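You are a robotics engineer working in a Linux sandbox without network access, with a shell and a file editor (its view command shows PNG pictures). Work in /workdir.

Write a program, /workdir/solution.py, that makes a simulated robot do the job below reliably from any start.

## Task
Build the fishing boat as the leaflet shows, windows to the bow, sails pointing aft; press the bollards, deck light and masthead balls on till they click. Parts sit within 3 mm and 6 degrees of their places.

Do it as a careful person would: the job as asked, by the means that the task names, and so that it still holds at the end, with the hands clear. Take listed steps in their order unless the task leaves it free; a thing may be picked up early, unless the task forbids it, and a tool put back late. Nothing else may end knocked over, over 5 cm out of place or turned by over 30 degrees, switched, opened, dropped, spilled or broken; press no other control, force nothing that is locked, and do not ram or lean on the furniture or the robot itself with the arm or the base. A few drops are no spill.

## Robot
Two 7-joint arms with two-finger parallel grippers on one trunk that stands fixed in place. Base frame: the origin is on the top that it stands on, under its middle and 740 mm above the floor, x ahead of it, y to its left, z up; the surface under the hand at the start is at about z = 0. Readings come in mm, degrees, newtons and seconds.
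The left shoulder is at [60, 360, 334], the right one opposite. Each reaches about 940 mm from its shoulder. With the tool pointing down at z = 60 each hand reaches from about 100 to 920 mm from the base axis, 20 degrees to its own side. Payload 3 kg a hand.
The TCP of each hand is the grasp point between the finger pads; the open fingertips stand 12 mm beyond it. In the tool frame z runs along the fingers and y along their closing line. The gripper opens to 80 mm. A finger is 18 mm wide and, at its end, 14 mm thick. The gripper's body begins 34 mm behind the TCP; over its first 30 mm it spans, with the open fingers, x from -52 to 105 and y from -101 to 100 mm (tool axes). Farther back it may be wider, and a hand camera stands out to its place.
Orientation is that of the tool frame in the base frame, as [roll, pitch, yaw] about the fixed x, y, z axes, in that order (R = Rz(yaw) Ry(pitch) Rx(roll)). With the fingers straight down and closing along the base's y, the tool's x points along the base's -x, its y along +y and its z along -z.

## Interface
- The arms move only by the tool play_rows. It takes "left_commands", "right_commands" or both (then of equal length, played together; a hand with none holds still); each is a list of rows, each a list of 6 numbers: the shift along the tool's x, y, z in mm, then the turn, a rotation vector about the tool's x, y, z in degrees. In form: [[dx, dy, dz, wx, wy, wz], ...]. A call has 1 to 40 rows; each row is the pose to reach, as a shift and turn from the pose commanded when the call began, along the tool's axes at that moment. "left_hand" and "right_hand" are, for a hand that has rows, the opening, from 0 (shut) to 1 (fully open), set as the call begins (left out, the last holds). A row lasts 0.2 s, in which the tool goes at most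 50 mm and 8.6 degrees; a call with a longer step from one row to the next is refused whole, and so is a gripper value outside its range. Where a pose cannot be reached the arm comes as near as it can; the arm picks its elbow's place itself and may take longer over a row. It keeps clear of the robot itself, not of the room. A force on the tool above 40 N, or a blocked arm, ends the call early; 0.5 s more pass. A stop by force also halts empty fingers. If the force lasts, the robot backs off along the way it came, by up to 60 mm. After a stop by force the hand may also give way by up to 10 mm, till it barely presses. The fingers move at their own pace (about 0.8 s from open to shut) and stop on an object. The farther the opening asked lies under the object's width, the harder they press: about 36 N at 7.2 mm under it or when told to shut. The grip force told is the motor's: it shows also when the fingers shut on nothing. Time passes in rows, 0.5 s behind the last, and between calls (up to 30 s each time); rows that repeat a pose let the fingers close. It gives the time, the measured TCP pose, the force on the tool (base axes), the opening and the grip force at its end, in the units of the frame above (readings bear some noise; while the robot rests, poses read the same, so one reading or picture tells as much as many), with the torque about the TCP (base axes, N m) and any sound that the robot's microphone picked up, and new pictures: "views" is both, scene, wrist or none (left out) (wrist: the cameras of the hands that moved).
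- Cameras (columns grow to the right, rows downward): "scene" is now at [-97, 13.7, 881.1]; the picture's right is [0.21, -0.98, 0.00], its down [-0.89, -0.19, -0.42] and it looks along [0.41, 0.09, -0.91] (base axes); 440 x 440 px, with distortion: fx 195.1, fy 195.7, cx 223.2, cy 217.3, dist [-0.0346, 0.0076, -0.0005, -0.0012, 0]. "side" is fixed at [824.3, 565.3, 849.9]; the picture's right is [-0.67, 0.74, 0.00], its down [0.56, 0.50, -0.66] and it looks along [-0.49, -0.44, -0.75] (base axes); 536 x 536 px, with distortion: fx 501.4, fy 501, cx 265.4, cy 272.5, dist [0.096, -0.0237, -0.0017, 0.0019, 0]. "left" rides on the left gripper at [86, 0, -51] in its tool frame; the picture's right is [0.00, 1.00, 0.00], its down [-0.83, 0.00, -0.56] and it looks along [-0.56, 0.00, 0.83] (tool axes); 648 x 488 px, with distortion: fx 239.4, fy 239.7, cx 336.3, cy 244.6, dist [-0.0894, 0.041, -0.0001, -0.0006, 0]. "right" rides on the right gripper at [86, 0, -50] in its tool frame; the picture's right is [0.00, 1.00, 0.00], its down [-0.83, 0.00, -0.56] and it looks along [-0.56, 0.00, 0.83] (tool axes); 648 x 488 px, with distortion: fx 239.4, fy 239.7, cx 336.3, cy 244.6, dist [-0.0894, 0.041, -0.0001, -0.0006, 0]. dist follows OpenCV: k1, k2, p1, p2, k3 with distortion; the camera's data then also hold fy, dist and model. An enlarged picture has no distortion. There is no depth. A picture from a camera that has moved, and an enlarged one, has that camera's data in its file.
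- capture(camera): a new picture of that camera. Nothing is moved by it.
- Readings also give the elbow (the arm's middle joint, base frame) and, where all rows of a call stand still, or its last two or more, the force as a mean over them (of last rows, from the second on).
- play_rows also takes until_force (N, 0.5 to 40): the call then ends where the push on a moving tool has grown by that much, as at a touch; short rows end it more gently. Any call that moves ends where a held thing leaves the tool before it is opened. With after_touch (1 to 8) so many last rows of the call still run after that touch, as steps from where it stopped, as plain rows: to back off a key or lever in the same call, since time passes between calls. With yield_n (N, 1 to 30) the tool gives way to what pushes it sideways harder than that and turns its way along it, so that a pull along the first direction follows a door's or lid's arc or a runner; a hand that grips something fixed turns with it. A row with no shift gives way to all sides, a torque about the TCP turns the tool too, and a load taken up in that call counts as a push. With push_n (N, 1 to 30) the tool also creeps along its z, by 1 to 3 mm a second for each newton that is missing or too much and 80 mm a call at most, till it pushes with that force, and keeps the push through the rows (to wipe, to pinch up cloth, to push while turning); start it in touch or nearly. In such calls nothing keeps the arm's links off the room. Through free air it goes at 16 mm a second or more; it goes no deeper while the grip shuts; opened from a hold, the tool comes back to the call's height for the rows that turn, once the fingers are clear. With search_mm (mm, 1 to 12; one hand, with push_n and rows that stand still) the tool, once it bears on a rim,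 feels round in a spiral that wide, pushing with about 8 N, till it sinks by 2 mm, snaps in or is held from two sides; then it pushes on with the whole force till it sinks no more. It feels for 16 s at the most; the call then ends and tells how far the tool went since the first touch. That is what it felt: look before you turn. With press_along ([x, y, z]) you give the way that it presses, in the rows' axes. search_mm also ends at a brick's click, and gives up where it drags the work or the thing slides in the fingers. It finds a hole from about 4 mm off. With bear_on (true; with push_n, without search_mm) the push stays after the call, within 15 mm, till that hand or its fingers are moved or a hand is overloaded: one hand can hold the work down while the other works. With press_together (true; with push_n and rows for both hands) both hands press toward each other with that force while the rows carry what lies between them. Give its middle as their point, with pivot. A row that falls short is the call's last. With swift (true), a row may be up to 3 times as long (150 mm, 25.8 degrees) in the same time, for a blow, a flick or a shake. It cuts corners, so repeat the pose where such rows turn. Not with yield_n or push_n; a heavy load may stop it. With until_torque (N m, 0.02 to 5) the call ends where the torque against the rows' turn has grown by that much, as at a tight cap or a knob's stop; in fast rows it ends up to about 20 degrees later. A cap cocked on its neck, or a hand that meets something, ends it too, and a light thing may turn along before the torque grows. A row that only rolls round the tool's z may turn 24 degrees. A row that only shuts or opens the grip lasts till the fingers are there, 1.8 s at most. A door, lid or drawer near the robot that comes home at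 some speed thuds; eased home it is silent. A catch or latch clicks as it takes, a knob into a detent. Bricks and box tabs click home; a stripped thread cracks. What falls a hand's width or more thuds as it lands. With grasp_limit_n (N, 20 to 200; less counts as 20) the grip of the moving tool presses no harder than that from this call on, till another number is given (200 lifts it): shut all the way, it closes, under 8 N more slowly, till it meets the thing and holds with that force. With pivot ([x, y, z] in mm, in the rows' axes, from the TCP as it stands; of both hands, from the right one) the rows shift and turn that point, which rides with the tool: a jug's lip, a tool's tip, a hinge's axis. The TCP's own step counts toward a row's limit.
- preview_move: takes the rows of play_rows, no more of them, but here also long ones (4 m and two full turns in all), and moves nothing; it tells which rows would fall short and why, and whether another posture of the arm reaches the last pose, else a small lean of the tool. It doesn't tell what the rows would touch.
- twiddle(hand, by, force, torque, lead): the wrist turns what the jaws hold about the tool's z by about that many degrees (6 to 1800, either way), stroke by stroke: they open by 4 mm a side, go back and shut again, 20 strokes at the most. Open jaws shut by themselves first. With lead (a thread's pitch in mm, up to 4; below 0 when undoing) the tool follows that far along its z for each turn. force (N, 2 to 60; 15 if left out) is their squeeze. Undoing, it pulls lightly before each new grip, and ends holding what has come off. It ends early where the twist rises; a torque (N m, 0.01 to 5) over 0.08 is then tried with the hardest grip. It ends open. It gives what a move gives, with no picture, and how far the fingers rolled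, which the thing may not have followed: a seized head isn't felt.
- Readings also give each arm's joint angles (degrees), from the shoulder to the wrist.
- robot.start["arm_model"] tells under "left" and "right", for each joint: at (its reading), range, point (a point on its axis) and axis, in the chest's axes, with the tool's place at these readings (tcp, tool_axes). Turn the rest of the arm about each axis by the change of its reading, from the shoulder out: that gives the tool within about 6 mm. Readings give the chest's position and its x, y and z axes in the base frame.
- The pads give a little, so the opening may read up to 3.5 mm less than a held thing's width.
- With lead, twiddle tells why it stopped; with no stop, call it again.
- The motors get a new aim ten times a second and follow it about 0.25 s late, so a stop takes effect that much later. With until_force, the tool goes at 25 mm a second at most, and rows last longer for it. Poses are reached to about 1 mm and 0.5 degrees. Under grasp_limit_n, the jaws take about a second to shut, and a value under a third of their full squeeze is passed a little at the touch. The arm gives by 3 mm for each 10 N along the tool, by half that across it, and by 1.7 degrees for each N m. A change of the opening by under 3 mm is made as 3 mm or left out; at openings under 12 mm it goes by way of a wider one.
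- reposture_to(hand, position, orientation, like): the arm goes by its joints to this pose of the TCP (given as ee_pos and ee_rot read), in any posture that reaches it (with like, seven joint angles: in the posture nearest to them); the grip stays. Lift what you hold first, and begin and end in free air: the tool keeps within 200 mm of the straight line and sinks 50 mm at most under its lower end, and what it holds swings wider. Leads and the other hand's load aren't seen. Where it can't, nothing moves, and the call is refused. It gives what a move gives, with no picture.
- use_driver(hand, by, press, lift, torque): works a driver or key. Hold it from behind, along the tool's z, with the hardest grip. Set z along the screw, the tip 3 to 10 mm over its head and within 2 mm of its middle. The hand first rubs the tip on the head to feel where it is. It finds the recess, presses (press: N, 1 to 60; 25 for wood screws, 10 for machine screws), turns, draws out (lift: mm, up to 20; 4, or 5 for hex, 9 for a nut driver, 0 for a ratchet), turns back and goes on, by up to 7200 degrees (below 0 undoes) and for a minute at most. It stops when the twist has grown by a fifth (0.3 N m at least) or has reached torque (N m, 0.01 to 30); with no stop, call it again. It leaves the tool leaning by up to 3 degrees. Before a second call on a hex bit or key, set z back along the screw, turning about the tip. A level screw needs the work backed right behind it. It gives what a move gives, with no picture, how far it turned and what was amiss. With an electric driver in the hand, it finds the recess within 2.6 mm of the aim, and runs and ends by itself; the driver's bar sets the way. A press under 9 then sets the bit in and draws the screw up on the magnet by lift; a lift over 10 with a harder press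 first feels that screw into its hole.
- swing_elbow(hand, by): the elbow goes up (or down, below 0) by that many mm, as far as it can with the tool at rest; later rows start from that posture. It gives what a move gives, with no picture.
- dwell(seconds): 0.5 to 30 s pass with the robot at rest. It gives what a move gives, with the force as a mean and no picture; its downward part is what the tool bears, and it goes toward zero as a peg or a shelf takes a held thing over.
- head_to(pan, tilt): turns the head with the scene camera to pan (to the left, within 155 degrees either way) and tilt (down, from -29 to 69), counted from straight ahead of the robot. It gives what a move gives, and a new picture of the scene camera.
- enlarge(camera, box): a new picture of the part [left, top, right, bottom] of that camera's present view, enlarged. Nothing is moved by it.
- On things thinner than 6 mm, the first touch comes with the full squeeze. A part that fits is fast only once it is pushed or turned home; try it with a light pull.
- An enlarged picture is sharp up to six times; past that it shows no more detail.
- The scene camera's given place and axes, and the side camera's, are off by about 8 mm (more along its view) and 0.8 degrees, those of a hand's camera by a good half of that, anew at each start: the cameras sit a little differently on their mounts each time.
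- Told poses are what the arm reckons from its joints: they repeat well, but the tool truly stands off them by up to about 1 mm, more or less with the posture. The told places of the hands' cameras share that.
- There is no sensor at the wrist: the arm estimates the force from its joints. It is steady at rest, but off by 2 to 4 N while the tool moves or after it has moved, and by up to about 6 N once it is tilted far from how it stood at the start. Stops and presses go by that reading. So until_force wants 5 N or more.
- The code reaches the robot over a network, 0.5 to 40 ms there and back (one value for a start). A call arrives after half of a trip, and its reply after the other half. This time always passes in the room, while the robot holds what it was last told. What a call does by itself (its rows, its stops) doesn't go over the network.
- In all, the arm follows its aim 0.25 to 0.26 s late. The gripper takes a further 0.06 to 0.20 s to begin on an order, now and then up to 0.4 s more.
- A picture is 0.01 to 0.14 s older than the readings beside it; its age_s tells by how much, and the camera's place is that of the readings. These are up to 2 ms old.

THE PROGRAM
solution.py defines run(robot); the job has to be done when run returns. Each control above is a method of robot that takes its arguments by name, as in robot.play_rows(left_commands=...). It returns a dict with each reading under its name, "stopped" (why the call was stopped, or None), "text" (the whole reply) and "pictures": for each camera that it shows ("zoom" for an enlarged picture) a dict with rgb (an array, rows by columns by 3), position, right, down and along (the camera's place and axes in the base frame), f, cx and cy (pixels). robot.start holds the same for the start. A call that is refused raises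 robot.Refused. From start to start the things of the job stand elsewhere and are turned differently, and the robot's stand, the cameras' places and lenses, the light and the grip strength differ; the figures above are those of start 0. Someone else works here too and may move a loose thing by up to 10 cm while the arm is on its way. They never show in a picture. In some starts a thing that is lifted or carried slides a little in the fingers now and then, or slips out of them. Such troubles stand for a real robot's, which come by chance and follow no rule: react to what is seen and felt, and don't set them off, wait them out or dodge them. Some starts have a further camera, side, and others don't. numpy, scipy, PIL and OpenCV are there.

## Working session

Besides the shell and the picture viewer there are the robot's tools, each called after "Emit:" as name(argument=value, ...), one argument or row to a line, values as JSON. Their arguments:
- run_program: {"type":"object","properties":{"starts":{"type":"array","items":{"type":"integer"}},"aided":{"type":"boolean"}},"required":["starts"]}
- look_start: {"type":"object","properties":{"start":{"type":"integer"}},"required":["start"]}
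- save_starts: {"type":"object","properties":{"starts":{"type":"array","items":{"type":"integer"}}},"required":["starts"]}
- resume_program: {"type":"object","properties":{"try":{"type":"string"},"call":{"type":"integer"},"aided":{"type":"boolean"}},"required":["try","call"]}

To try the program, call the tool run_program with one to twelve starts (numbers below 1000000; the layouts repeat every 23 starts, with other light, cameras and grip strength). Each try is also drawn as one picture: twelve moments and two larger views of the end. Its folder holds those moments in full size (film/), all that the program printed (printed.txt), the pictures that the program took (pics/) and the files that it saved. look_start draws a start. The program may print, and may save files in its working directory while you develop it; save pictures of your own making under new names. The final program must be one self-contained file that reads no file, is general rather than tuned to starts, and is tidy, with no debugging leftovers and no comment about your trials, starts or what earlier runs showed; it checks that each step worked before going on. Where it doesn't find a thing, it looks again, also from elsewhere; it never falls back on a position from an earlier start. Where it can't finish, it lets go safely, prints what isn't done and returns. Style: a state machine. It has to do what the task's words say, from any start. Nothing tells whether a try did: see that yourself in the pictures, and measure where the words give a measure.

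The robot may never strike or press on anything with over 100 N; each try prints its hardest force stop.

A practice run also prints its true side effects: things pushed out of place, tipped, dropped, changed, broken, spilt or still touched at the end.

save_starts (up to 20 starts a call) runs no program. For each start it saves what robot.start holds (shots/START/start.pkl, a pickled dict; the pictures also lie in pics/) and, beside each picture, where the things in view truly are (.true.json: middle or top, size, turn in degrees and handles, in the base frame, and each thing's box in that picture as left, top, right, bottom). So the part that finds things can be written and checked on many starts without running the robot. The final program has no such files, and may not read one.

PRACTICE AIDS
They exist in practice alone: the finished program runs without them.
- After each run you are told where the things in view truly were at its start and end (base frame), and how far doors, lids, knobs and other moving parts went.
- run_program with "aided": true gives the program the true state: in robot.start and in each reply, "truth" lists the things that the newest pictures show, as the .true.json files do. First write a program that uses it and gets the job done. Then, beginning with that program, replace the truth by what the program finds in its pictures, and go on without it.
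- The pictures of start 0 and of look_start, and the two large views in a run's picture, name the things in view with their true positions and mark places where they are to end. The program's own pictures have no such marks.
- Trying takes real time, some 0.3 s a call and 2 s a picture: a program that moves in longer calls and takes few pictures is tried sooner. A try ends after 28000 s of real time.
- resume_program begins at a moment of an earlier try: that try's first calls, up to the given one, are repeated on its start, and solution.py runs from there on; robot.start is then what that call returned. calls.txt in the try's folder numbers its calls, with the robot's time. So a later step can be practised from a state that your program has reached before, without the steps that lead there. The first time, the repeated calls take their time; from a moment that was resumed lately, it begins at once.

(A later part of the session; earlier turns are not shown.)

```bash
cd /workdir && sed -n 1,330p src/i_scout.py
```

```text
# ---------------------------------------------------------------- finding things

ON_TABLE = (3, 3, 0, 0, 0, 4)       # how freely a fit may move a thing that rests on the table
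SPOT_HEIGHT = 12.0                  # how high over its floor the middle of an unknown part is taken to be
RAKE = 1.4                          # about how many degrees a mast leans aft under its sail


@dataclass
class Sighting:
    """A pose found in a picture, with how well the colours (cover) and the edges (share) agree."""

    kind: Kind
    pose: np.ndarray
    cover: float
    share: float

    @property
    def score(self):
        return self.cover + self.share

    @property
    def credible(self):
        return self.cover > 0.4 and self.share > 0.3 and self.score > 0.95


def settle(view, kind, matches, tries=3):
    """Fits the edges for the best few colour matches that differ in their turn; the best Sighting."""
    sightings, taken = [], []
    for cover, pose in matches:
        if cover < max(0.25, matches[0][0] - 0.2) or len(taken) == tries:
            break
        if all(np.linalg.norm(spin_of(inverse(other) @ pose)) > 25 for other in taken):
            taken.append(pose)
            upright_round = not kind.period and lean_of(pose) % 180 < 1
            spread = np.multiply(ON_TABLE, [1, 1, 1, 1, 1, not upright_round])
            pose, share = refine([view], kind.shape, pose, spread, about=kind.shape.middle)
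            sightings.append(Sighting(kind, pose, cover, share))
    return max(sightings, key=lambda sighting: sighting.score, default=Sighting(kind, matches[0][1], 0.0, 0.0))


def ringed(view, sighting):
    """How much of what the picture shows close round a sighting is bare table."""
    shape, middle = sighting.kind.shape, carry(sighting.pose, sighting.kind.shape.middle)
    rim = view.ground(view.project(carry(sighting.pose, shape.corners)), middle[2]) - middle
    ways = circle(1, 0, count=48)
    ring = middle + ways * ((rim @ ways.T).max(0)[:, None] + 3)
    ring = ring[view.shows(ring, view.screens, 3)]
    return (view.sample(view.mask("table"), ring).sum() + 1) / (len(ring) + 2)


def coverage(views, kind, pose):
    """How much of what the pictures would show of a part in that pose has its colours."""
    points, coloured = carry(pose, kind.shape.surface(2.5)), []
    for view in views:
        coloured += list(view.sample(view.mask(*kind.colours), points[view.shows(points, view.screens, 0.5)]))
    return sum(coloured) / (len(coloured) + 5)


def facing(views, kind, pose):
    """Above 0 where the pictures show a part's tokens as in that pose, below 0 where they show plain wall there."""
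    vote = 0.0
    for view, (middle, normal) in itertools.product(views, kind.tokens):
        points = carry(pose, middle + np.cross(normal, grid(*[(-1.3, 1.3)] * 3)))
        frontal = max(unit(view.eye - points[0]) @ pose[:3, :3] @ normal - 0.08, 0)
        walled = view.sample(view.mask(kind.colours[0], *kind.shaded), points)
        vote += frontal * np.mean(view.shows(points, view.screens, 1) * (1 - 2 * walled))
    return vote


def leaning(view, kind, pose):
    """How a part stands in the play of its socket, or of what carries it; it stands about at that pose."""
    turns = grid(span(2, 1), span(2, 1), span(4 * kind.swivels, 2))
    shifts = grid(span(2.5, 0.5), span(2.5, 0.5), [0.0])
    away = np.hypot(np.linalg.norm(turns * [1, 1, 0.4], axis=1)[:, None], np.linalg.norm(shifts, axis=1))
    poses = [pose @ frame(rotation=spin(turn)) for turn in turns]
    return search(view, kind.shape, poses, shifts, 1 / (1 + 0.03 * away))


def either_way(view, sighting, lying):
    """Fits a small round part by its edges alone, and both ways round if it lies; the better Sighting."""
    shape, middle = sighting.kind.shape, carry(sighting.pose, sighting.kind.shape.middle)
    found = []
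    for yaws in (span(87, 6), span(87, 6) + 180) if lying else ([0],):
        poses = [frame(middle, yaw) @ frame(-middle) @ sighting.pose for yaw in yaws]
        pose = search(view, shape, poses, grid(span(6, 0.4), span(6, 0.4), [0.0]))
        pose, share = refine([view], shape, pose, (3, 3, 0, 0, 0, 4 * lying), (5, 3, 2, 2), shape.middle)
        found.append(Sighting(sighting.kind, pose, sighting.cover, share))
    return max(found, key=lambda way: way.share * edge_count(view, shape, way.pose) ** 0.25)


def bore_up(view, kind, pose):
    """Whether the picture shows a dark bore where a part that stands upright in that pose would show its dome."""
    if ON_DOME not in kind.ways or "black" in kind.colours or lean_of(pose) > 45:
        return False
    dome = carry(pose, np.concatenate([circle(k, kind.shape.high[2] - 1, count=8 * k) for k in range(1, 5)]))
    return np.mean(view.sample(view.mask("black"), dome) & view.shows(dome, view.screens, 2)) > 0.03


def propped(view, sighting, floor):
    """Fits a part that may lean on something, given a Sighting of it as if it lay flat on the floor."""
    kind, shape = sighting.kind, sighting.kind.shape
    pixel, poses, found = view.project(carry(sighting.pose, shape.middle)), [], []
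    for turn in grid(span(36, 12), span(36, 12), span(24, 12)):
        turned = frame(rotation=spin(turn) @ sighting.pose[:3, :3]) @ frame(-shape.middle)
        poses.append(shifted(turned, view.ground(pixel, floor - carry(turned, shape.corners)[:, 2].min())))
    matches = sweep(view, shape, kind.colours, poses, 8)[:20]
    for cover, pose in matches + [(cover, way) for cover, pose in matches if kind.tokens for way in kind.flipped(pose)]:
        pose, share = refine([view], shape, pose, (4, 4, 3, 8, 8, 8), (16, 11, 8, 5, 3, 2, 2), shape.middle)
        if carry(pose, shape.corners)[:, 2].min() > floor - 5 and not bore_up(view, kind, pose):
            found.append(Sighting(kind, pose, cover, share))
    return max(found, key=lambda way: way.score, default=sighting)


def examine(view, kind, point, reach, rests, floor=0.0, tumbled=False):
    """The best Sighting of a part that lies on that floor in one of the rests, its middle seen about at the point."""
    best, pixel, sightings = None, view.project(point), []
    blends = floor > 0 and "wood" in kind.colours       # on the boat or the rack, only its main colour stands out
    for rest, period in rests:
        at = [*view.ground(pixel, floor + carry(rest, kind.shape.middle)[2])[:2], floor]
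        poses = [frame(at, yaw) @ rest for yaw in np.arange(0, period or 1, 6 if kind.shape.radius < 55 else 3)]
        matches = sweep(view, kind.shape, kind.colours[:1] if blends else kind.colours, poses, reach)
        sighting = settle(view, kind, [(cover * (1 + blends), pose) for cover, pose in matches], 4)
        if not kind.period and kind.shape.radius < 20 and sighting.cover > 0.4:
            sighting = either_way(view, sighting, period > 0)
            sighting.share *= not (tumbled and bore_up(view, kind, sighting.pose))
        sightings.append(sighting)
        if best is None or sighting.score > best.score + 0.12:
            best = sighting
        if best.score > 1.7:
            break
    for sighting in sorted(sightings, key=lambda flat: -flat.cover) if tumbled else ():
        if best.share < 0.6 and sighting.cover > max(0.55, best.cover - 0.2):
            sighting = propped(view, sighting, floor)
            best = sighting if sighting.share > max(0.55, best.share + 0.15) else best
    return best


class Scout:
    """Keeps the world up to date from the cameras' pictures."""

    def __init__(self, robot, world):
        self.robot, self.world = robot, world
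        self.axes = np.arange(-100.0, 900, 10), np.arange(-850.0, 850, 10)
        self.cells = grid(*self.axes, [0.0])
        self.seen = np.zeros(len(self.cells), bool)     # cells of the table that a camera has had in free view
        self.bare = np.zeros(len(self.cells), bool)     # those that showed the table's own colour
        self.searched = np.zeros(len(self.cells), bool)     # those that a hand's camera has seen from near by
        self.strangers = []                             # spots that were looked at closely and are no part
        self.tumbled = set()                            # the kinds of parts that may lie any way up
        self.lost = set()                               # the steps whose parts have gone missing
        self.head_correction = np.eye(4)

    def balanced(self, view, green=TABLE_GREEN):
        """Balances a wide picture by the table in it."""
        some = self.cells[::7][self.world.on_table(self.cells[::7], 80)]
        some = some[view.shows(some, self.world.screens(), 10)]
        return view.balance(np.median(view.sample(view.rgb, some), 0) if len(some) > 25 else green)

    def head_view(self, picture):
        view = View(picture, self.head_correction)
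        view.robot = [self.world.beads(arm) for arm in self.world.arms]
        return self.balanced(view)

    def head_zoom(self):
        """The table as the head sees it, enlarged."""
        whole = View(self.robot.start["pictures"]["scene"])
        (near, right), (far, left) = self.world.table
        pixels = whole.project(grid([near + 100, far], [right - 40, left + 40], [0.0]))
        size = whole.size * min(1, np.max(np.ptp(pixels, axis=0) / whole.size))
        corner = np.clip((pixels.min(0) + pixels.max(0) - size) / 2, 0, whole.size - size)
        box = np.r_[corner, corner + size].round().astype(int).tolist()
        return self.head_view(self.robot.enlarge(camera="scene", box=box)["pictures"]["zoom"])

    def measure_table(self, view, reach):
        """Moves the table's far, left and right edges to where its colour ends, if that shows in the picture."""
        table, screens = self.world.table, self.world.screens()
        for corner, axis in ((1, 0), (1, 1), (0, 1)):
            across = table[corner, axis] + (2 * corner - 1) * span(reach, 2)
            along = np.arange(table[0, 1 - axis] + 100, table[1, 1 - axis] - 30, 15)
            points = grid(along, across, [0.0])[:, [1 - axis, axis, 2]].reshape(len(along), -1, 3)
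            green = view.sample(view.mask("table"), points) & view.frames(points, 3)
            green = ndimage.binary_opening(green, np.ones((1, 10)))
            last = len(across) - 1 - green[:, ::-1].argmax(1)
            lines = np.flatnonzero(last < len(across) - 5)
            lines = lines[view.shows(points[lines, last[lines] + 4], screens, 6)]
            ends = across[last[lines]]
            alike = np.abs(ends[:, None] - ends) < 7
            if len(ends) and alike.sum(1).max() >= 7:
                table[corner, axis] = np.median(ends[alike[alike.sum(1).argmax()]])

    def find_furniture(self, view):
        """Finds the hull, the leaflet and the rack anywhere on the table; tells whether all three were there."""
        world = self.world
        middle = np.r_[world.table.mean(0), 0]
        for thing, yaws in ((world.hull, span(177, 6)), (world.leaflet, span(40, 4)), (world.rack, span(177, 6))):
            known = [other for other in (world.hull, world.leaflet) if other.pose is not None and other is not thing]
            view.screens = [(other.shape, other.pose) for other in known + world.fixtures]
            at, allowed = middle, None if thing is world.leaflet else world.on_table
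            for reach in (500, 40):
                poses = [frame(at, yaw) for yaw in yaws]
                matches = sweep(view, thing.shape, thing.kind.colours, poses, reach, allowed)
                at = matches[0][1][:3, 3]
            cover, pose = matches[0]
            pose = search(view, thing.shape, [pose @ frame(yaw=yaw) for yaw in span(5, 1)],
                          grid(span(16, 2), span(16, 2), [0.0]))
            sighting = settle(view, thing.kind, [(cover, pose), *matches])
            if not sighting.credible:
                return False
            thing.put(sighting.pose)
            thing.evidence = 0.0
        world.rack.put(max((world.rack.pose @ frame(yaw=yaw) for yaw in (0, 180)), key=self.rack_likeness(view)))
        return True

    def rack_likeness(self, view):
        """A measure of how well the rack, with what it holds, agrees with the picture in a given pose."""
        riders = self.world.riders(self.world.rack)

        def likeness(pose):
            on_rack = [np.eye(4), *(rider.local for rider in riders[1:])]
            return fit([(view, rider.shape) for rider in riders],
                       lambda x: [inverse(view.pose) @ pose @ nudge(x) @ local for local in on_rack],
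                       (3, 3, 1e-3, 1e-3, 1e-3, 2), (3, 2))[1]

        return likeness

    def realign(self, view, hull):
        """Takes the hull's pose as a hand's camera has measured it, and corrects the head's findings by that."""
        error = (hull[:3, 3] - self.world.hull.pose[:3, 3]) * [1, 1, 0]
        view.pose = shifted(view.pose, error)
        self.head_correction = inverse(view.told) @ view.pose
        self.world.hull.put(hull)
        self.world.table += error[:2]
        for thing in (self.world.rack, self.world.leaflet):
            thing.put(shifted(thing.pose, error))

    def track(self, view, thing):
        """Measures one of the large things anew. None: too little of it is in view; else whether it was there."""
        things, shape = self.world.laden(thing)
        view.screens = self.world.screens(things)
        points = carry(thing.pose, Sight(view, shape, inverse(view.pose) @ thing.pose).points)
        if len(points) < 100 or np.linalg.eigvalsh(np.cov(points[:, :2].T))[0] < 18 ** 2:
            return None
        before = refine([view], shape, thing.pose, (0.5, 0.5, 0, 0, 0, 0.2), (2, 2))[1]
        reach, yaws = (14, span(2, 1)) if thing.evidence else (22, span(16, 1))
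        shifts, turned = grid(span(reach, 2), span(reach, 2), [0.0]), [thing.pose @ frame(yaw=yaw) for yaw in yaws]
        pose = search(view, shape, turned, shifts, nearness(shifts, 0.14 / reach))
        pose, share = refine([view], shape, pose, ON_TABLE, (4, 3, 2))
        evidence = share * len(points)
        seen = view.project(carry(pose @ inverse(thing.pose), points)) - view.project(points)
        moved = share > max(0.45, before + 0.1) and (before < 0.4 or np.abs(seen).max(1).mean() > 2.5)
        if moved and (evidence > 0.8 * thing.evidence or (share > 0.65 and evidence > 250)):
            thing.put(pose)
            thing.evidence = evidence
        thing.evidence = max(thing.evidence, before * len(points))
        return max(share, before) > 0.3

    def note_bare(self, view):
        """Notes which cells the picture shows bare; returns those that it shows from well above."""
        rays = self.cells - view.eye
        shown = np.flatnonzero(np.linalg.norm(rays[:, :2], axis=1) < -1.2 * rays[:, 2])
        shown = shown[view.shows(self.cells[shown], self.world.screens(self.world.clutter), 6)]
        self.seen[shown] = True
        self.bare[shown] |= view.sample(view.mask("table"), self.cells[shown])
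        return shown

    def next_target(self, hints):
        """The point of the table that is most worth a look, or None once all of it has been searched.

        hints: (point, how far round it a missing part may well be).
        """
        world = self.world
        left = np.flatnonzero(~self.searched & world.on_table(self.cells, 20) & (self.cells[:, 0] > 0))
        laden = [*world.riders(world.hull), *world.riders(world.rack)] if self.missing() else []
        left = left[~screened(4000 * UP, self.cells[left], world.screens(laden), 8)]
        if not len(left):
            return None
        worth = np.zeros(len(self.cells))
        for point, reach in hints:
            away = np.linalg.norm(self.cells[left] - point * [1, 1, 0], axis=1)
            worth[left] += reach ** -2 / (1 + (away / reach) ** 4)
        worth *= np.where(self.bare, 1, 5)
        worth = ndimage.gaussian_filter(worth.reshape(len(self.axes[0]), -1), 7).ravel()
        target = self.cells[left[worth[left].argmax()]]
        self.searched |= np.linalg.norm(self.cells - target, axis=1) < 45
        return target

    def start_over(self):
        """Forgets where it has looked."""
        self.searched[:] = False
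        self.strangers = []

    def map_clutter(self):
        """Takes what covers the table and is nothing known for an obstacle, and trusts the rest to be free."""
        world = self.world
        covered = np.flatnonzero(self.seen & ~self.bare & world.on_table(self.cells, 15))
        covered = covered[~screened(4000 * UP, self.cells[covered], world.screens(world.clutter), 22)]
        image = np.isin(np.arange(len(self.cells)), covered).reshape(len(self.axes[0]), -1)
        labels, count = ndimage.label(ndimage.binary_opening(image, np.ones((3, 3))))
        world.clutter = []
        for label in range(1, count + 1):
            points = (self.cells[labels.ravel() == label, None, :2] + grid([-8, 8], [-8, 8])).reshape(-1, 2)
            outline = cv2.convexHull(points.astype(np.float32))[:, 0]
            world.clutter.append(fixture([prism(outline, 0, min(110.0, 1.5 * np.ptp(points, axis=0).max()))]))
        world.unknown = 0.0

    def loose(self, hand=None):
        """The parts that are not on the rack, on the boat or in that hand."""
        return [part for part in self.world.parts.values()
                if part.parent is None and (hand is None or part is not hand.load)]

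    def missing(self):
        """The steps whose parts have been lost and not found again."""
        return [step for step in STEPS if step in self.lost and self.world.parts[step].pose is None]

    def forget_moved(self, view, hand):
        """Forgets the place of a loose part where the picture shows the bare table instead."""
        for part in self.loose(hand):
            if part.pose is not None and np.linalg.norm(part.pose[:3, 3] - view.eye) < 450:
                points = carry(part.pose, (part.shape.corners + part.shape.middle) / 2)
                shown = view.shows(points, self.world.screens([part]), 3)
                if shown.mean() > 0.7 and view.sample(view.mask("table"), points[shown]).mean() > 0.8:
                    part.local = None

    def patches(self, view, foreign, floor, counts):
        """A halved picture's patches of a part's size, of the floor's points that count: (point, radius)."""
        where = np.argwhere(foreign)
        points = view.ground(2.0 * where[:, ::-1], floor + SPOT_HEIGHT * bool(floor))
        rays = points - view.eye
        asked = np.linalg.norm(rays[:, :2], axis=1) < -1.6 * rays[:, 2]
```

```bash
cd /workdir && sed -n 330,470p src/i_scout.py; python3 dev/g1.py 57_1055 136 -500 13 110 0 977 36 2>&1 | tail -3; cat dev/ev.py | head -80
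```

```text
        asked = np.linalg.norm(rays[:, :2], axis=1) < -1.6 * rays[:, 2]
        asked[asked] = counts(points[asked])
        asked[asked] = view.shows(points[asked], self.world.screens(), 3.5)
        foreign[tuple(where.T)] = asked
        labels, count = ndimage.label(ndimage.binary_dilation(foreign))
        found = []
        for label in range(1, count + 1):
            pixels = 2.0 * np.argwhere(foreign & (labels == label))[:, ::-1]
            points = view.ground(pixels, floor + SPOT_HEIGHT)
            point = (points.min(0) + points.max(0)) / 2
            pixel = 2 * (point - view.eye) @ view.pose[:3, 2] / view.focal[0]
            breadth = pixel + 4 * np.sqrt(abs(np.linalg.eigvalsh(np.cov(points[:, :2].T, bias=True))[0]))
            radius = np.linalg.norm(points - point, axis=1).max()
            if len(points) * pixel ** 2 > 45 and breadth > 7 and radius < 95 and view.within(pixels, 6).all():
                found.append((point, radius))
        return sorted(found, key=lambda spot: -spot[1])

    def spots(self, view):
        """What may be a part: on the table, anything unknown; on the boat and the rack, a lost part's colour."""
        world = self.world
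        found = self.patches(view, ~view.mask("table")[::2, ::2], 0.0, lambda points: world.on_table(points, 8))
        for step, (thing, floor) in itertools.product(self.missing(), world.floors()):
            coloured = ndimage.binary_opening(view.mask(step.kind.colours[0]), np.ones((4, 4)))[::2, ::2]
            found += self.patches(view, coloured, floor, lambda points, under=thing: screened(
                4000 * UP, points - (SPOT_HEIGHT + 4) * UP, [(under.shape, under.pose)], -2))
        return found

    def rests(self, kind):
        """The ways in which a loose part of that kind may lie."""
        return kind.rests if kind in self.tumbled else kind.usual_rests

    def lookalikes(self, kind, pose):
        """The other poses with that outline that a part may have: the other way up only if it has tumbled."""
        return [way for way in kind.flipped(pose) if kind in self.tumbled or way[:3, 2] @ pose[:3, 2] > 0]

    def faced(self, views, part, pose):
        """The pose or its lookalike, as the part's tokens say; in doubt, the way that it was known to stand."""
        def vote(way):
            alike = np.zeros(3) if part.pose is None else np.sum(way[:3, :3] * part.pose[:3, :3], 0).round()
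            return facing(views, part.kind, way) + 0.05 * (alike[2] + alike[0] * (part.kind.period == 360))

        return max([pose, *self.lookalikes(part.kind, pose)], key=vote)

    def plainly_faced(self, views, part):
        """Whether the part's tokens, if it has any, rule out that it stands another way round."""
        kind = part.kind
        rivals = [facing(views, kind, way) for way in self.lookalikes(kind, part.pose) if kind.tokens]
        return facing(views, kind, part.pose) > max(rivals, default=-np.inf) + 0.3

    def identify(self, hand, point, radius):
        """Looks closely at a spot, and notes the part that lies there; tells whether there was one."""
        view, floor = hand.look(point, 1.1 * radius + 12), round(point[2] - SPOT_HEIGHT)
        view.screens = self.world.screens([*self.loose(hand), *self.world.clutter])
        around = point + grid(span(radius + 2, 1), span(radius + 2, 1), [0.0])
        around = around[view.shows(around, self.world.screens(self.world.clutter))]
        kinds = [step.kind for step in self.missing()] if floor else [part.kind for part in self.loose(hand)]
        sightings = [examine(view, kind, point, 6 + max(0.4 * kind.shape.radius, radius - 0.7 * kind.shape.radius),
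                             self.rests(kind), floor, kind in self.tumbled)
                     for kind in dict.fromkeys(kinds) if view.sample(view.mask(kind.colours[0]), around).sum() > 25]
        best = max(sightings, key=lambda sighting: sighting.score, default=None)
        if best is None or not best.credible or (best.share < 0.45 if floor else ringed(view, best) < 0.6):
            return False
        if best.kind is MAST and best.share < 0.6:      # one long edge will match almost anything
            return False

        def doubt(part):
            """It is the part known to lie there, else a missing one, else the nearest, which has been moved."""
            return 12 if part.pose is None else gap(part.pose, best.pose)

        part = min((part for part in self.loose(hand) if part.kind is best.kind), key=doubt)
        if doubt(part) < 140:
            part.put(self.faced([view], part, best.pose))
        return doubt(part) < 140

    def look_at_pegs(self, hand, wide):
        """Looks whether a lost part has dropped on to its peg on the rack or on the boat."""
        world = self.world
        for step in self.missing():
            part, homes = world.parts[step], [(world.seat(step), world.hull)]
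            for home, parent in homes + ([(world.rack.pose @ frame(step.racked), world.rack)] if step.racked else []):
                top = carry(home, [part.shape.high * UP])
                if part.pose is None and np.linalg.norm(top - wide.eye) < 450 and wide.shows(top, margin=15)[0]:
                    part.put(home, parent)
                    sighting = self.measure_fitted([self.close_view(hand, part, 30)], step, home)
                    if sighting.cover < 0.25 or sighting.share < 0.5:
                        part.local = part.parent = None

    def wide(self, hand):
        view = self.balanced(hand.look(), hand.green)
        hand.green = view.green
        return view

    def scan(self, hand, view=None):
        """Takes in what a hand's camera shows; tells whether the hull and the rack still stand where they stood."""
        world = self.world
        view = view or self.wide(hand)
        steady = [self.track(view, thing) for thing in (world.hull, world.rack, world.leaflet)]
        if False in steady[:2]:
            return False
        self.measure_table(view, 40)
        self.forget_moved(view, hand)
        self.look_at_pegs(hand, view)
        tried = list(self.strangers)
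        spots = self.spots(view)
        while spots:
            point, radius = spots.pop(0)
            if all(np.linalg.norm(point - other) + abs(radius - size) > 8 + size / 4 for other, size in tried):
                tried.append((point, radius))
                if not self.identify(hand, point, radius):
                    self.strangers.append((point, radius))
                elif radius > 20:
                    spots = self.spots(view)
        shown = self.note_bare(view)
        self.searched[shown] |= self.bare[shown]
        return True

    def close_view(self, hand, part, margin=8.0):
        """An enlarged picture of a part, with everything else as screens."""
        view = hand.look(carry(part.pose, part.shape.corners), margin)
        view.screens = self.world.screens([part, *self.world.clutter])
        return view

    def find_again(self, hand, part):
        """Measures a part from close by; returns the view, or None, forgetting its place, if it isn't there."""
        view = self.close_view(hand, part, 16)
        if part.parent is None:
            lowest = carry(part.pose, part.shape.corners)[:, 2].min()
            rests = sorted(self.rests(part.kind), key=lambda rest: rest[0][2, :3] @ part.pose[2, :3] < 0.7)
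            floor = min([0.0, *(top for _, top in self.world.floors())], key=lambda top: abs(top - lowest))
            sighting = examine(view, part.kind, carry(part.pose, part.shape.middle), 12, rests, floor,
                               part.kind in self.tumbled)
            pose, found = self.faced([view], part, sighting.pose), sighting.credible
        else:
            yaws = span(24 if part.kind.period else 0, 3)
            pose = search(view, part.shape, [part.pose @ frame(yaw=yaw) for yaw in yaws],
                          grid(span(4, 0.5), span(4, 0.5), [0.0]), 1 / (1 + 0.01 * np.sqrt(np.abs(yaws))[:, None]))
            pose, share = refine([view], part.shape, pose, (1, 1, 0.3, 1, 1, 3 if part.kind.period else 0))
            found = share > 0.35
        if not found:
            part.local = part.parent = None
            return None
28
# offline access to the looks of a run: looks(RUN) -> events; stage(e) -> (builder, hand, view) as at that look
import sys,io,os,collections; A=sys.argv[1:]; sys.argv=['x']; exec(open('/workdir/dev/replay.py').read().split("if __name__")[0])
LOG=io.StringIO()
class R: n=0; t=0; f=None
REC=R
calls_of=functools.cache(calls_of)
def runs(*specs): return [f'{int(d.split("/")[-1][:3])}_{d.split("start")[-1]}' for s in specs for d in sorted(glob.glob(f'/workdir/runs/{int(s.split("_")[0]):03d}_start{(s+"_*").split("_")[1]}'))]
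@functools.cache
def looks(run):
    f=open(rundir(run)+'/events.pkl','rb'); out=[]
    while True:
        try: out.append(dict(pickle.load(f),run=run))
        except EOFError: return out
def at(run,call): return next(e for e in looks(run) if e['call']==call)
@functools.cache
def builder(run):
    F=Fake(run); F.by={c[0]:c for c in F.c}; b=Builder(F); b.fake=F; return b
class One:
    Refused=Exception
    def __init__(s,r): s.r=r
    def __getattr__(s,n): return lambda **k:s.r
def stage(e):
    b=builder(e['run']); W=b.world; by=restore(W,e); b.by=by
    for h in b.hands.values():
        d=e['hands'][h.name]; h.correction,h.mount,h.green=(np.array(d[k]) for k in('correction','mount','green'))
        h.load=by.get(d['load']); h.grip=None if d['grip'] is None else np.array(d['grip']); W.postures[h.arm]=np.array(d['q']); W.openings[h.arm]=e['open'][h.name]
    b.todo=[s for s in STEPS if s.name not in e['done']]; b.scout.tumbled={s.kind for s in STEPS if s.name in e['tumbled']}
    h=next(h for h in b.hands.values() if h.name==e['by']); r=with_pics(e['run'],e['call'],b.fake.by[e['call']][3])
    h.robot=One(r); h.pose=np.eye(4)
    v=_look(h,*(() if h.name in r['pictures'] else (np.array([0.,0,200]),50))).balance(e['green']); v.call=e['call']
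    return b,h,v
def truth_at(run,call):
    c=[c for c in calls_of(run) if c[0]<=call and isinstance(c[3],dict) and c[3].get('truth')]; return c[-1][3]['truth']
def crop(v,shape,poses,S=300,label='',grow=.62):
    px=v.project(carry(poses[0],shape.corners)); c=(px.min(0)+px.max(0))/2; r=np.ptp(px,axis=0).max()*grow; sc=min(S/2/r,6)
    im=draw(v,[(shape,p) for p in poses],sc)
    im=cv2.getRectSubPix(im,(S,S),tuple((c*sc).tolist())); cv2.putText(im,label,(3,14),0,.45,(255,255,0),1); return im
def sheet(ims,cols,path='/workdir/v/a.png'):
    ims=list(ims)
    while len(ims)%cols: ims.append(0*ims[0])
    cv2.imwrite(path,np.vstack([np.hstack(ims[i:i+cols]) for i in range(0,len(ims),cols)]))
```

View /workdir/v/a.png

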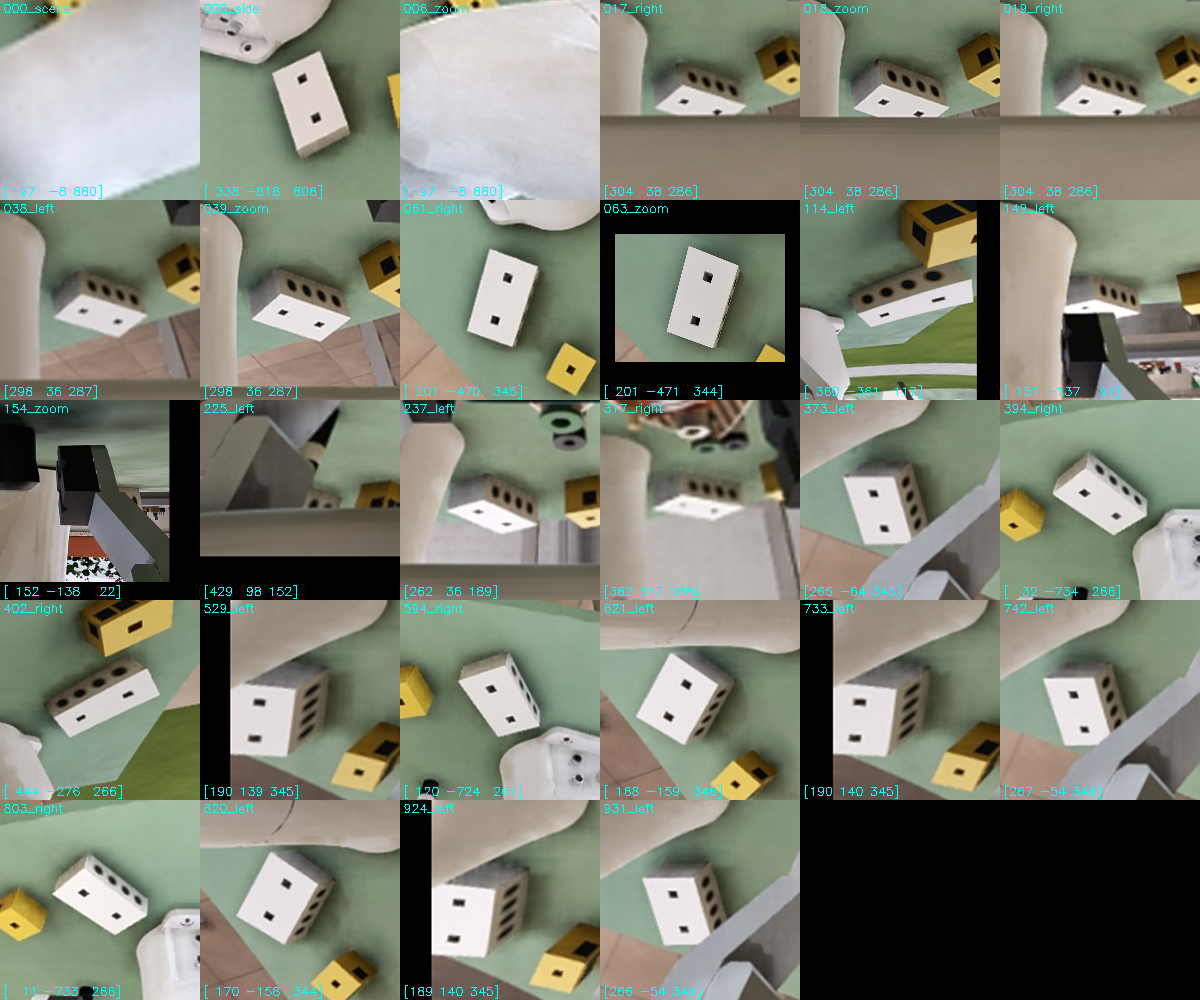

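```bash
cd /workdir && cat > dev/g2.py <<'E'
import sys,glob,json,os,numpy as np,cv2
d=glob.glob('/workdir/runs/%03d_start%s'%(int(sys.argv[1].split('_')[0]),sys.argv[1].split('_')[1]))[0]
a,b=map(int,sys.argv[2:4]); kind=sys.argv[4] if len(sys.argv)>4 else ''; C=int(os.environ.get('C',6)); W=1500//C; H=W*3//4
ims=[]
for j in sorted(glob.glob(d+'/pics/*.json')):
    n=int(os.path.basename(j).split('_')[0])
    if not a<=n<=b or 'true' in j or (kind and (kind=='zoom')!=('zoom' in j)): continue
    pic=json.load(open(j)); im=cv2.resize(cv2.imread(j[:-5]+'.png'),(W,H),interpolation=cv2.INTER_AREA)
    cv2.putText(im,os.path.basename(j)[:-5],(3,12),0,.45,(255,255,0),1); cv2.putText(im,str(np.round(pic['position']).astype(int)),(3,H-4),0,.4,(255,0,0),1); ims.append(im)
print(len(ims)); ims=ims[:C*7]
while len(ims)%C: ims.append(0*ims[0])
cv2.imwrite('/workdir/v/%s.png'%os.environ.get('O','a'),np.vstack([np.hstack(ims[i:i+C]) for i in range(0,len(ims),C)]))
E
python3 dev/g2.py 57_1055 225 420 wide; sed -n '280,350p' runs/057_start1055/calls.txt | tr '\n' ';'
```

```text
39
280 364.0 s capture;281 364.3 s enlarge;282 364.7 s enlarge;283 369.1 s reposture_to;284 370.6 s reposture_to;285 370.6 s capture;286 370.9 s enlarge;287 371.4 s enlarge;288 373.2 s reposture_to;289 373.2 s capture;290 373.8 s enlarge;291 378.0 s reposture_to;292 379.3 s reposture_to;293 380.6 s reposture_to;294 380.6 s capture;295 383.3 s reposture_to;296 383.3 s capture;297 383.7 s enlarge;298 386.1 s reposture_to;299 388.1 s reposture_to;300 388.1 s capture;301 388.4 s enlarge;302 388.7 s enlarge;303 389.9 s reposture_to;304 389.9 s capture;305 390.2 s enlarge;306 392.9 s reposture_to;307 395.0 s reposture_to;308 395.0 s capture;309 397.9 s reposture_to;310 398.9 s reposture_to;311 398.9 s capture;312 399.4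 s enlarge;313 402.0 s reposture_to;314 402.0 s capture;315 402.3 s enlarge;316 402.7 s enlarge;317 402.8 s enlarge;318 405.4 s reposture_to;319 407.5 s reposture_to;320 407.5 s capture;321 410.7 s reposture_to;322 411.8 s reposture_to;323 413.5 s reposture_to;324 413.5 s capture;325 414.1 s enlarge;326 417.1 s reposture_to;327 417.1 s capture;328 417.4 s enlarge;329 420.2 s reposture_to;330 422.0 s reposture_to;331 423.6 s reposture_to;332 424.6 s reposture_to;333 424.6 s capture;334 425.1 s enlarge;335 427.1 s enlarge;336 430.1 s reposture_to;337 431.4 s reposture_to;338 431.4 s capture;339 431.7 s enlarge;340 432.1 s enlarge;341 432.3 s enlarge;342 435.2 s reposture_to;343 435.3 s capture;344 438.4 s reposture_to;345 439.4 s reposture_to;346 439.4 s capture;347 442.6 s reposture_to;348 444.7 s reposture_to;349 444.7 s capture;350 445.1 s enlarge;
```

View /workdir/v/a.png

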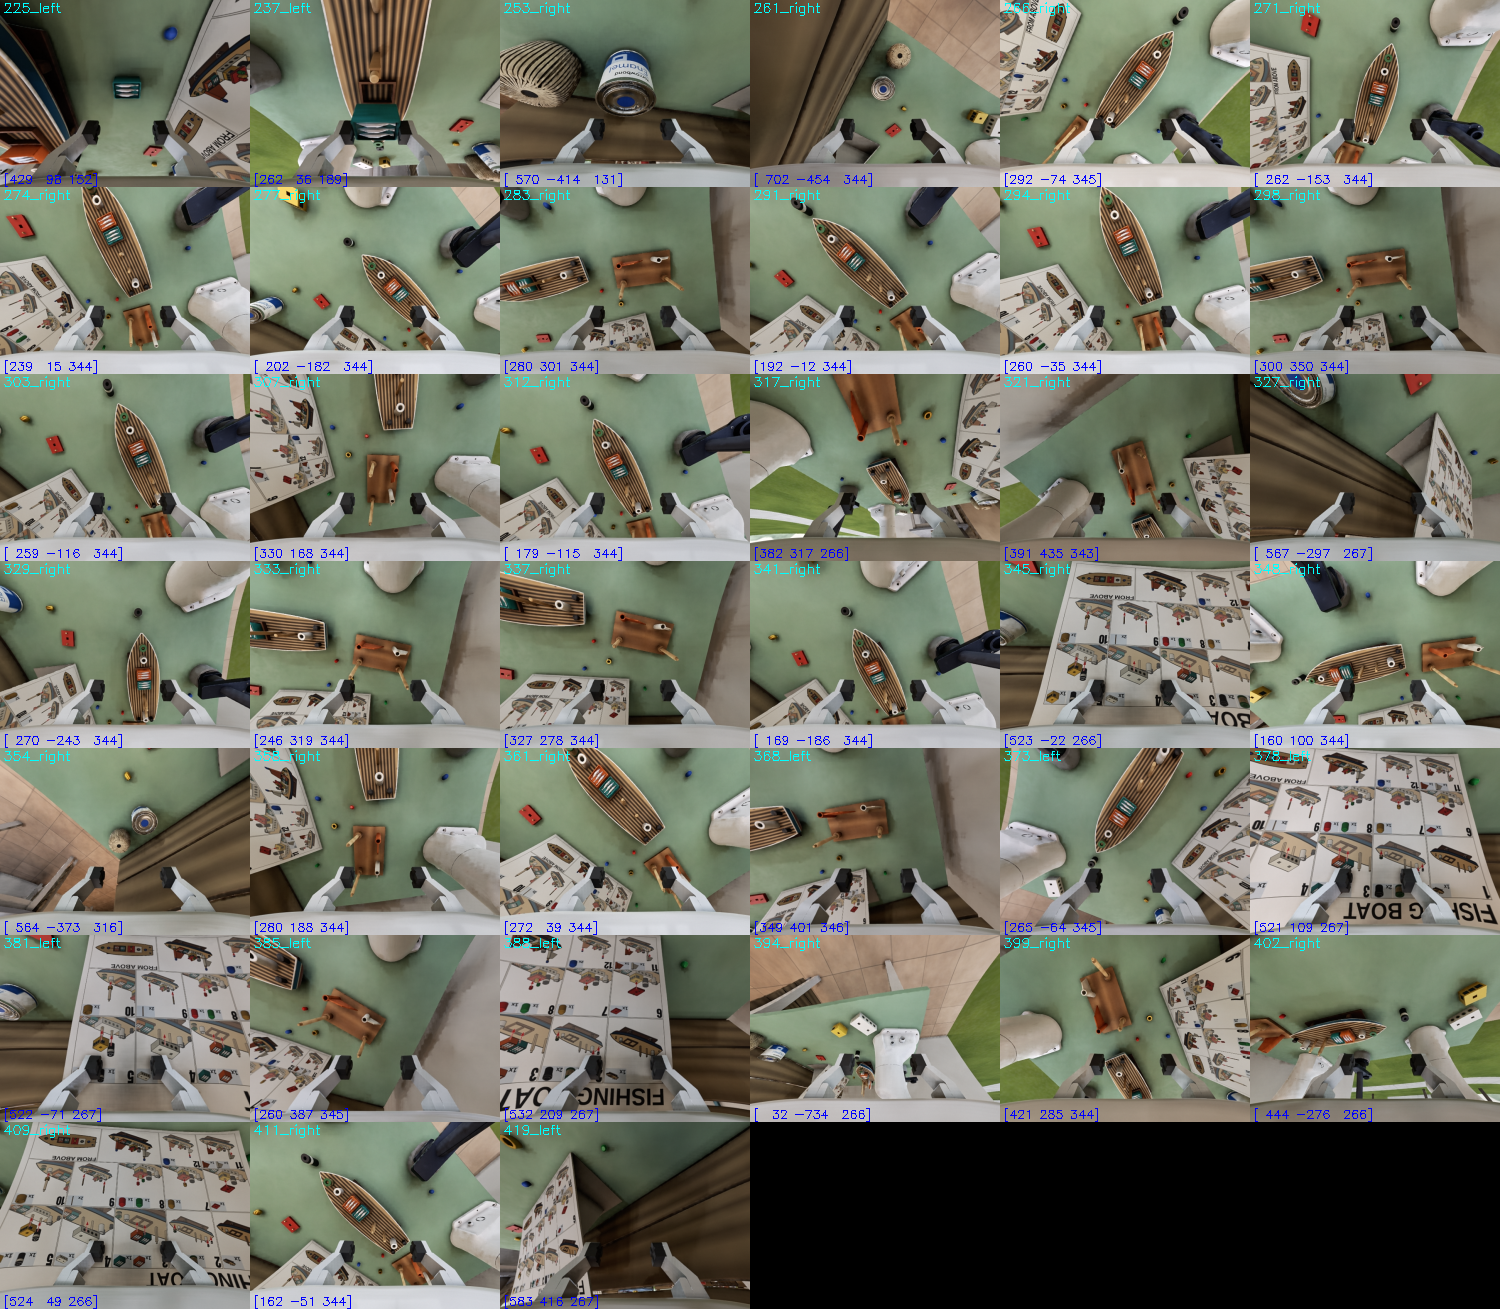

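```bash
cd /workdir && C=8 python3 dev/g2.py 57_1055 5 110 zoom; O=b C=6 python3 dev/g2.py 57_1055 250 266; sed -n '250,268p' runs/057_start1055/calls.txt | tr '\n' ';'; grep -n "clutter\|evidence" src/*.py; grep -n "def screens" -A14 src/*.py; grep -n "^class Thing" -A32 src/*.py
```

```text
38
9
250 336.4 s reposture_to;251 337.8 s reposture_to;252 337.8 s capture;253 338.3 s enlarge;254 338.8 s enlarge;255 338.9 s enlarge;256 339.0 s enlarge;257 339.1 s enlarge;258 339.2 s enlarge;259 341.6 s reposture_to;260 341.6 s capture;261 341.9 s enlarge;262 343.7 s reposture_to;263 343.7 s capture;264 344.0 s enlarge;265 346.8 s reposture_to;266 348.1 s reposture_to;267 348.1 s capture;268 348.4 s enlarge;src/f_world.py:16:    evidence: float = 0.0       # how many edge points bore out its pose
src/f_world.py:62:        self.clutter = []
src/f_world.py:72:        every = [self.head, *self.fixtures, *self.clutter, self.hull, self.rack, self.leaflet, *self.parts.values()]
src/i_scout.py:211:            thing.evidence = 0.0
src/i_scout.py:245:        reach, yaws = (14, span(2, 1)) if thing.evidence else (22, span(16, 1))
src/i_scout.py:249:        evidence = share * len(points)
src/i_scout.py:252:        if moved and (evidence > 0.8 * thing.evidence or (share > 0.65 and evidence > 250)):
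src/i_scout.py:254:            thing.evidence = evidence
src/i_scout.py:255:        thing.evidence = max(thing.evidence, before * len(points))
src/i_scout.py:262:        shown = shown[view.shows(self.cells[shown], self.world.screens(self.world.clutter), 6)]
src/i_scout.py:293:    def map_clutter(self):
src/i_scout.py:297:        covered = covered[~screened(4000 * UP, self.cells[covered], world.screens(world.clutter), 22)]
src/i_scout.py:300:        world.clutter = []
src/i_scout.py:304:            world.clutter.append(fixture([prism(outline, 0, min(110.0, 1.5 * np.ptp(points, axis=0).max()))]))
src/i_scout.py:382:        view.screens = self.world.screens([*self.loose(hand), *self.world.clutter])
src/i_scout.py:384:        around = around[view.shows(around, self.world.screens(self.world.clutter))]
src/i_scout.py:449:        view.screens = self.world.screens([part, *self.world.clutter])
src/j_builder.py:189:                self.scout.map_clutter()
src/j_builder.py:237:            hull.evidence, self.unconfirmed = 0.0, [hull]
src/f_world.py:102:    def screens(self, skip=()):
src/f_world.py-103-        """The things as (shape, pose)."""
src/f_world.py-104-        return [(thing.shape, thing.pose) for thing in self.things([self.head, *skip])]
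src/f_world.py-105-
src/f_world.py-106-    @contextlib.contextmanager
src/f_world.py-107-    def supposing(self, places):
src/f_world.py-108-        """For a while, has the parts stand elsewhere: places is {part: (pose, parent)}."""
src/f_world.py-109-        before = {part: (part.local, part.parent) for part in places}
src/f_world.py-110-        for part, place in places.items():
src/f_world.py-111-            part.put(*place)
src/f_world.py-112-        try:
src/f_world.py-113-            yield
src/f_world.py-114-        finally:
src/f_world.py-115-            for part in places:
src/f_world.py-116-                part.local, part.parent = before[part]
src/f_world.py:10:class Thing:
src/f_world.py-11-    """Something in the scene. `local` is its pose on its parent, or None while its place is unknown."""
src/f_world.py-12-
src/f_world.py-13-    kind: Kind
src/f_world.py-14-    local: np.ndarray = None
src/f_world.py-15-    parent: "Thing" = None
src/f_world.py-16-    evidence: float = 0.0       # how many edge points bore out its pose
src/f_world.py-17-
src/f_world.py-18-    @property
src/f_world.py-19-    def shape(self):
src/f_world.py-20-        return self.kind.shape
src/f_world.py-21-
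src/f_world.py-22-    @property
src/f_world.py-23-    def pose(self):
src/f_world.py-24-        if self.parent is None or self.local is None:
src/f_world.py-25-            return self.local
src/f_world.py-26-        return None if self.parent.pose is None else self.parent.pose @ self.local
src/f_world.py-27-
src/f_world.py-28-    def put(self, pose, parent=None):
src/f_world.py-29-        self.local, self.parent = pose if parent is None else inverse(parent.pose) @ pose, parent
src/f_world.py-30-
src/f_world.py-31-
src/f_world.py-32-def fixture(solids, pose=np.eye(4)):
src/f_world.py-33-    return Thing(Kind(Shape(plain=solids, grain=5)), pose)
src/f_world.py-34-
src/f_world.py-35-
src/f_world.py-36-def separation(a, a_radii, b, b_radii):
src/f_world.py-37-    """The least gaps (n) between two sets of spheres whose centres are (n, i, 3) and (n or 1, j, 3)."""
src/f_world.py-38-    squares = np.sum(a ** 2, -1)[:, :, None] + np.sum(b ** 2, -1)[:, None] - 2 * a @ b.transpose(0, 2, 1)
src/f_world.py-39-    return (np.sqrt(np.maximum(squares, 0)) - a_radii[:, None] - b_radii).min((1, 2))
src/f_world.py-40-
src/f_world.py-41-
src/f_world.py-42-class World:
```

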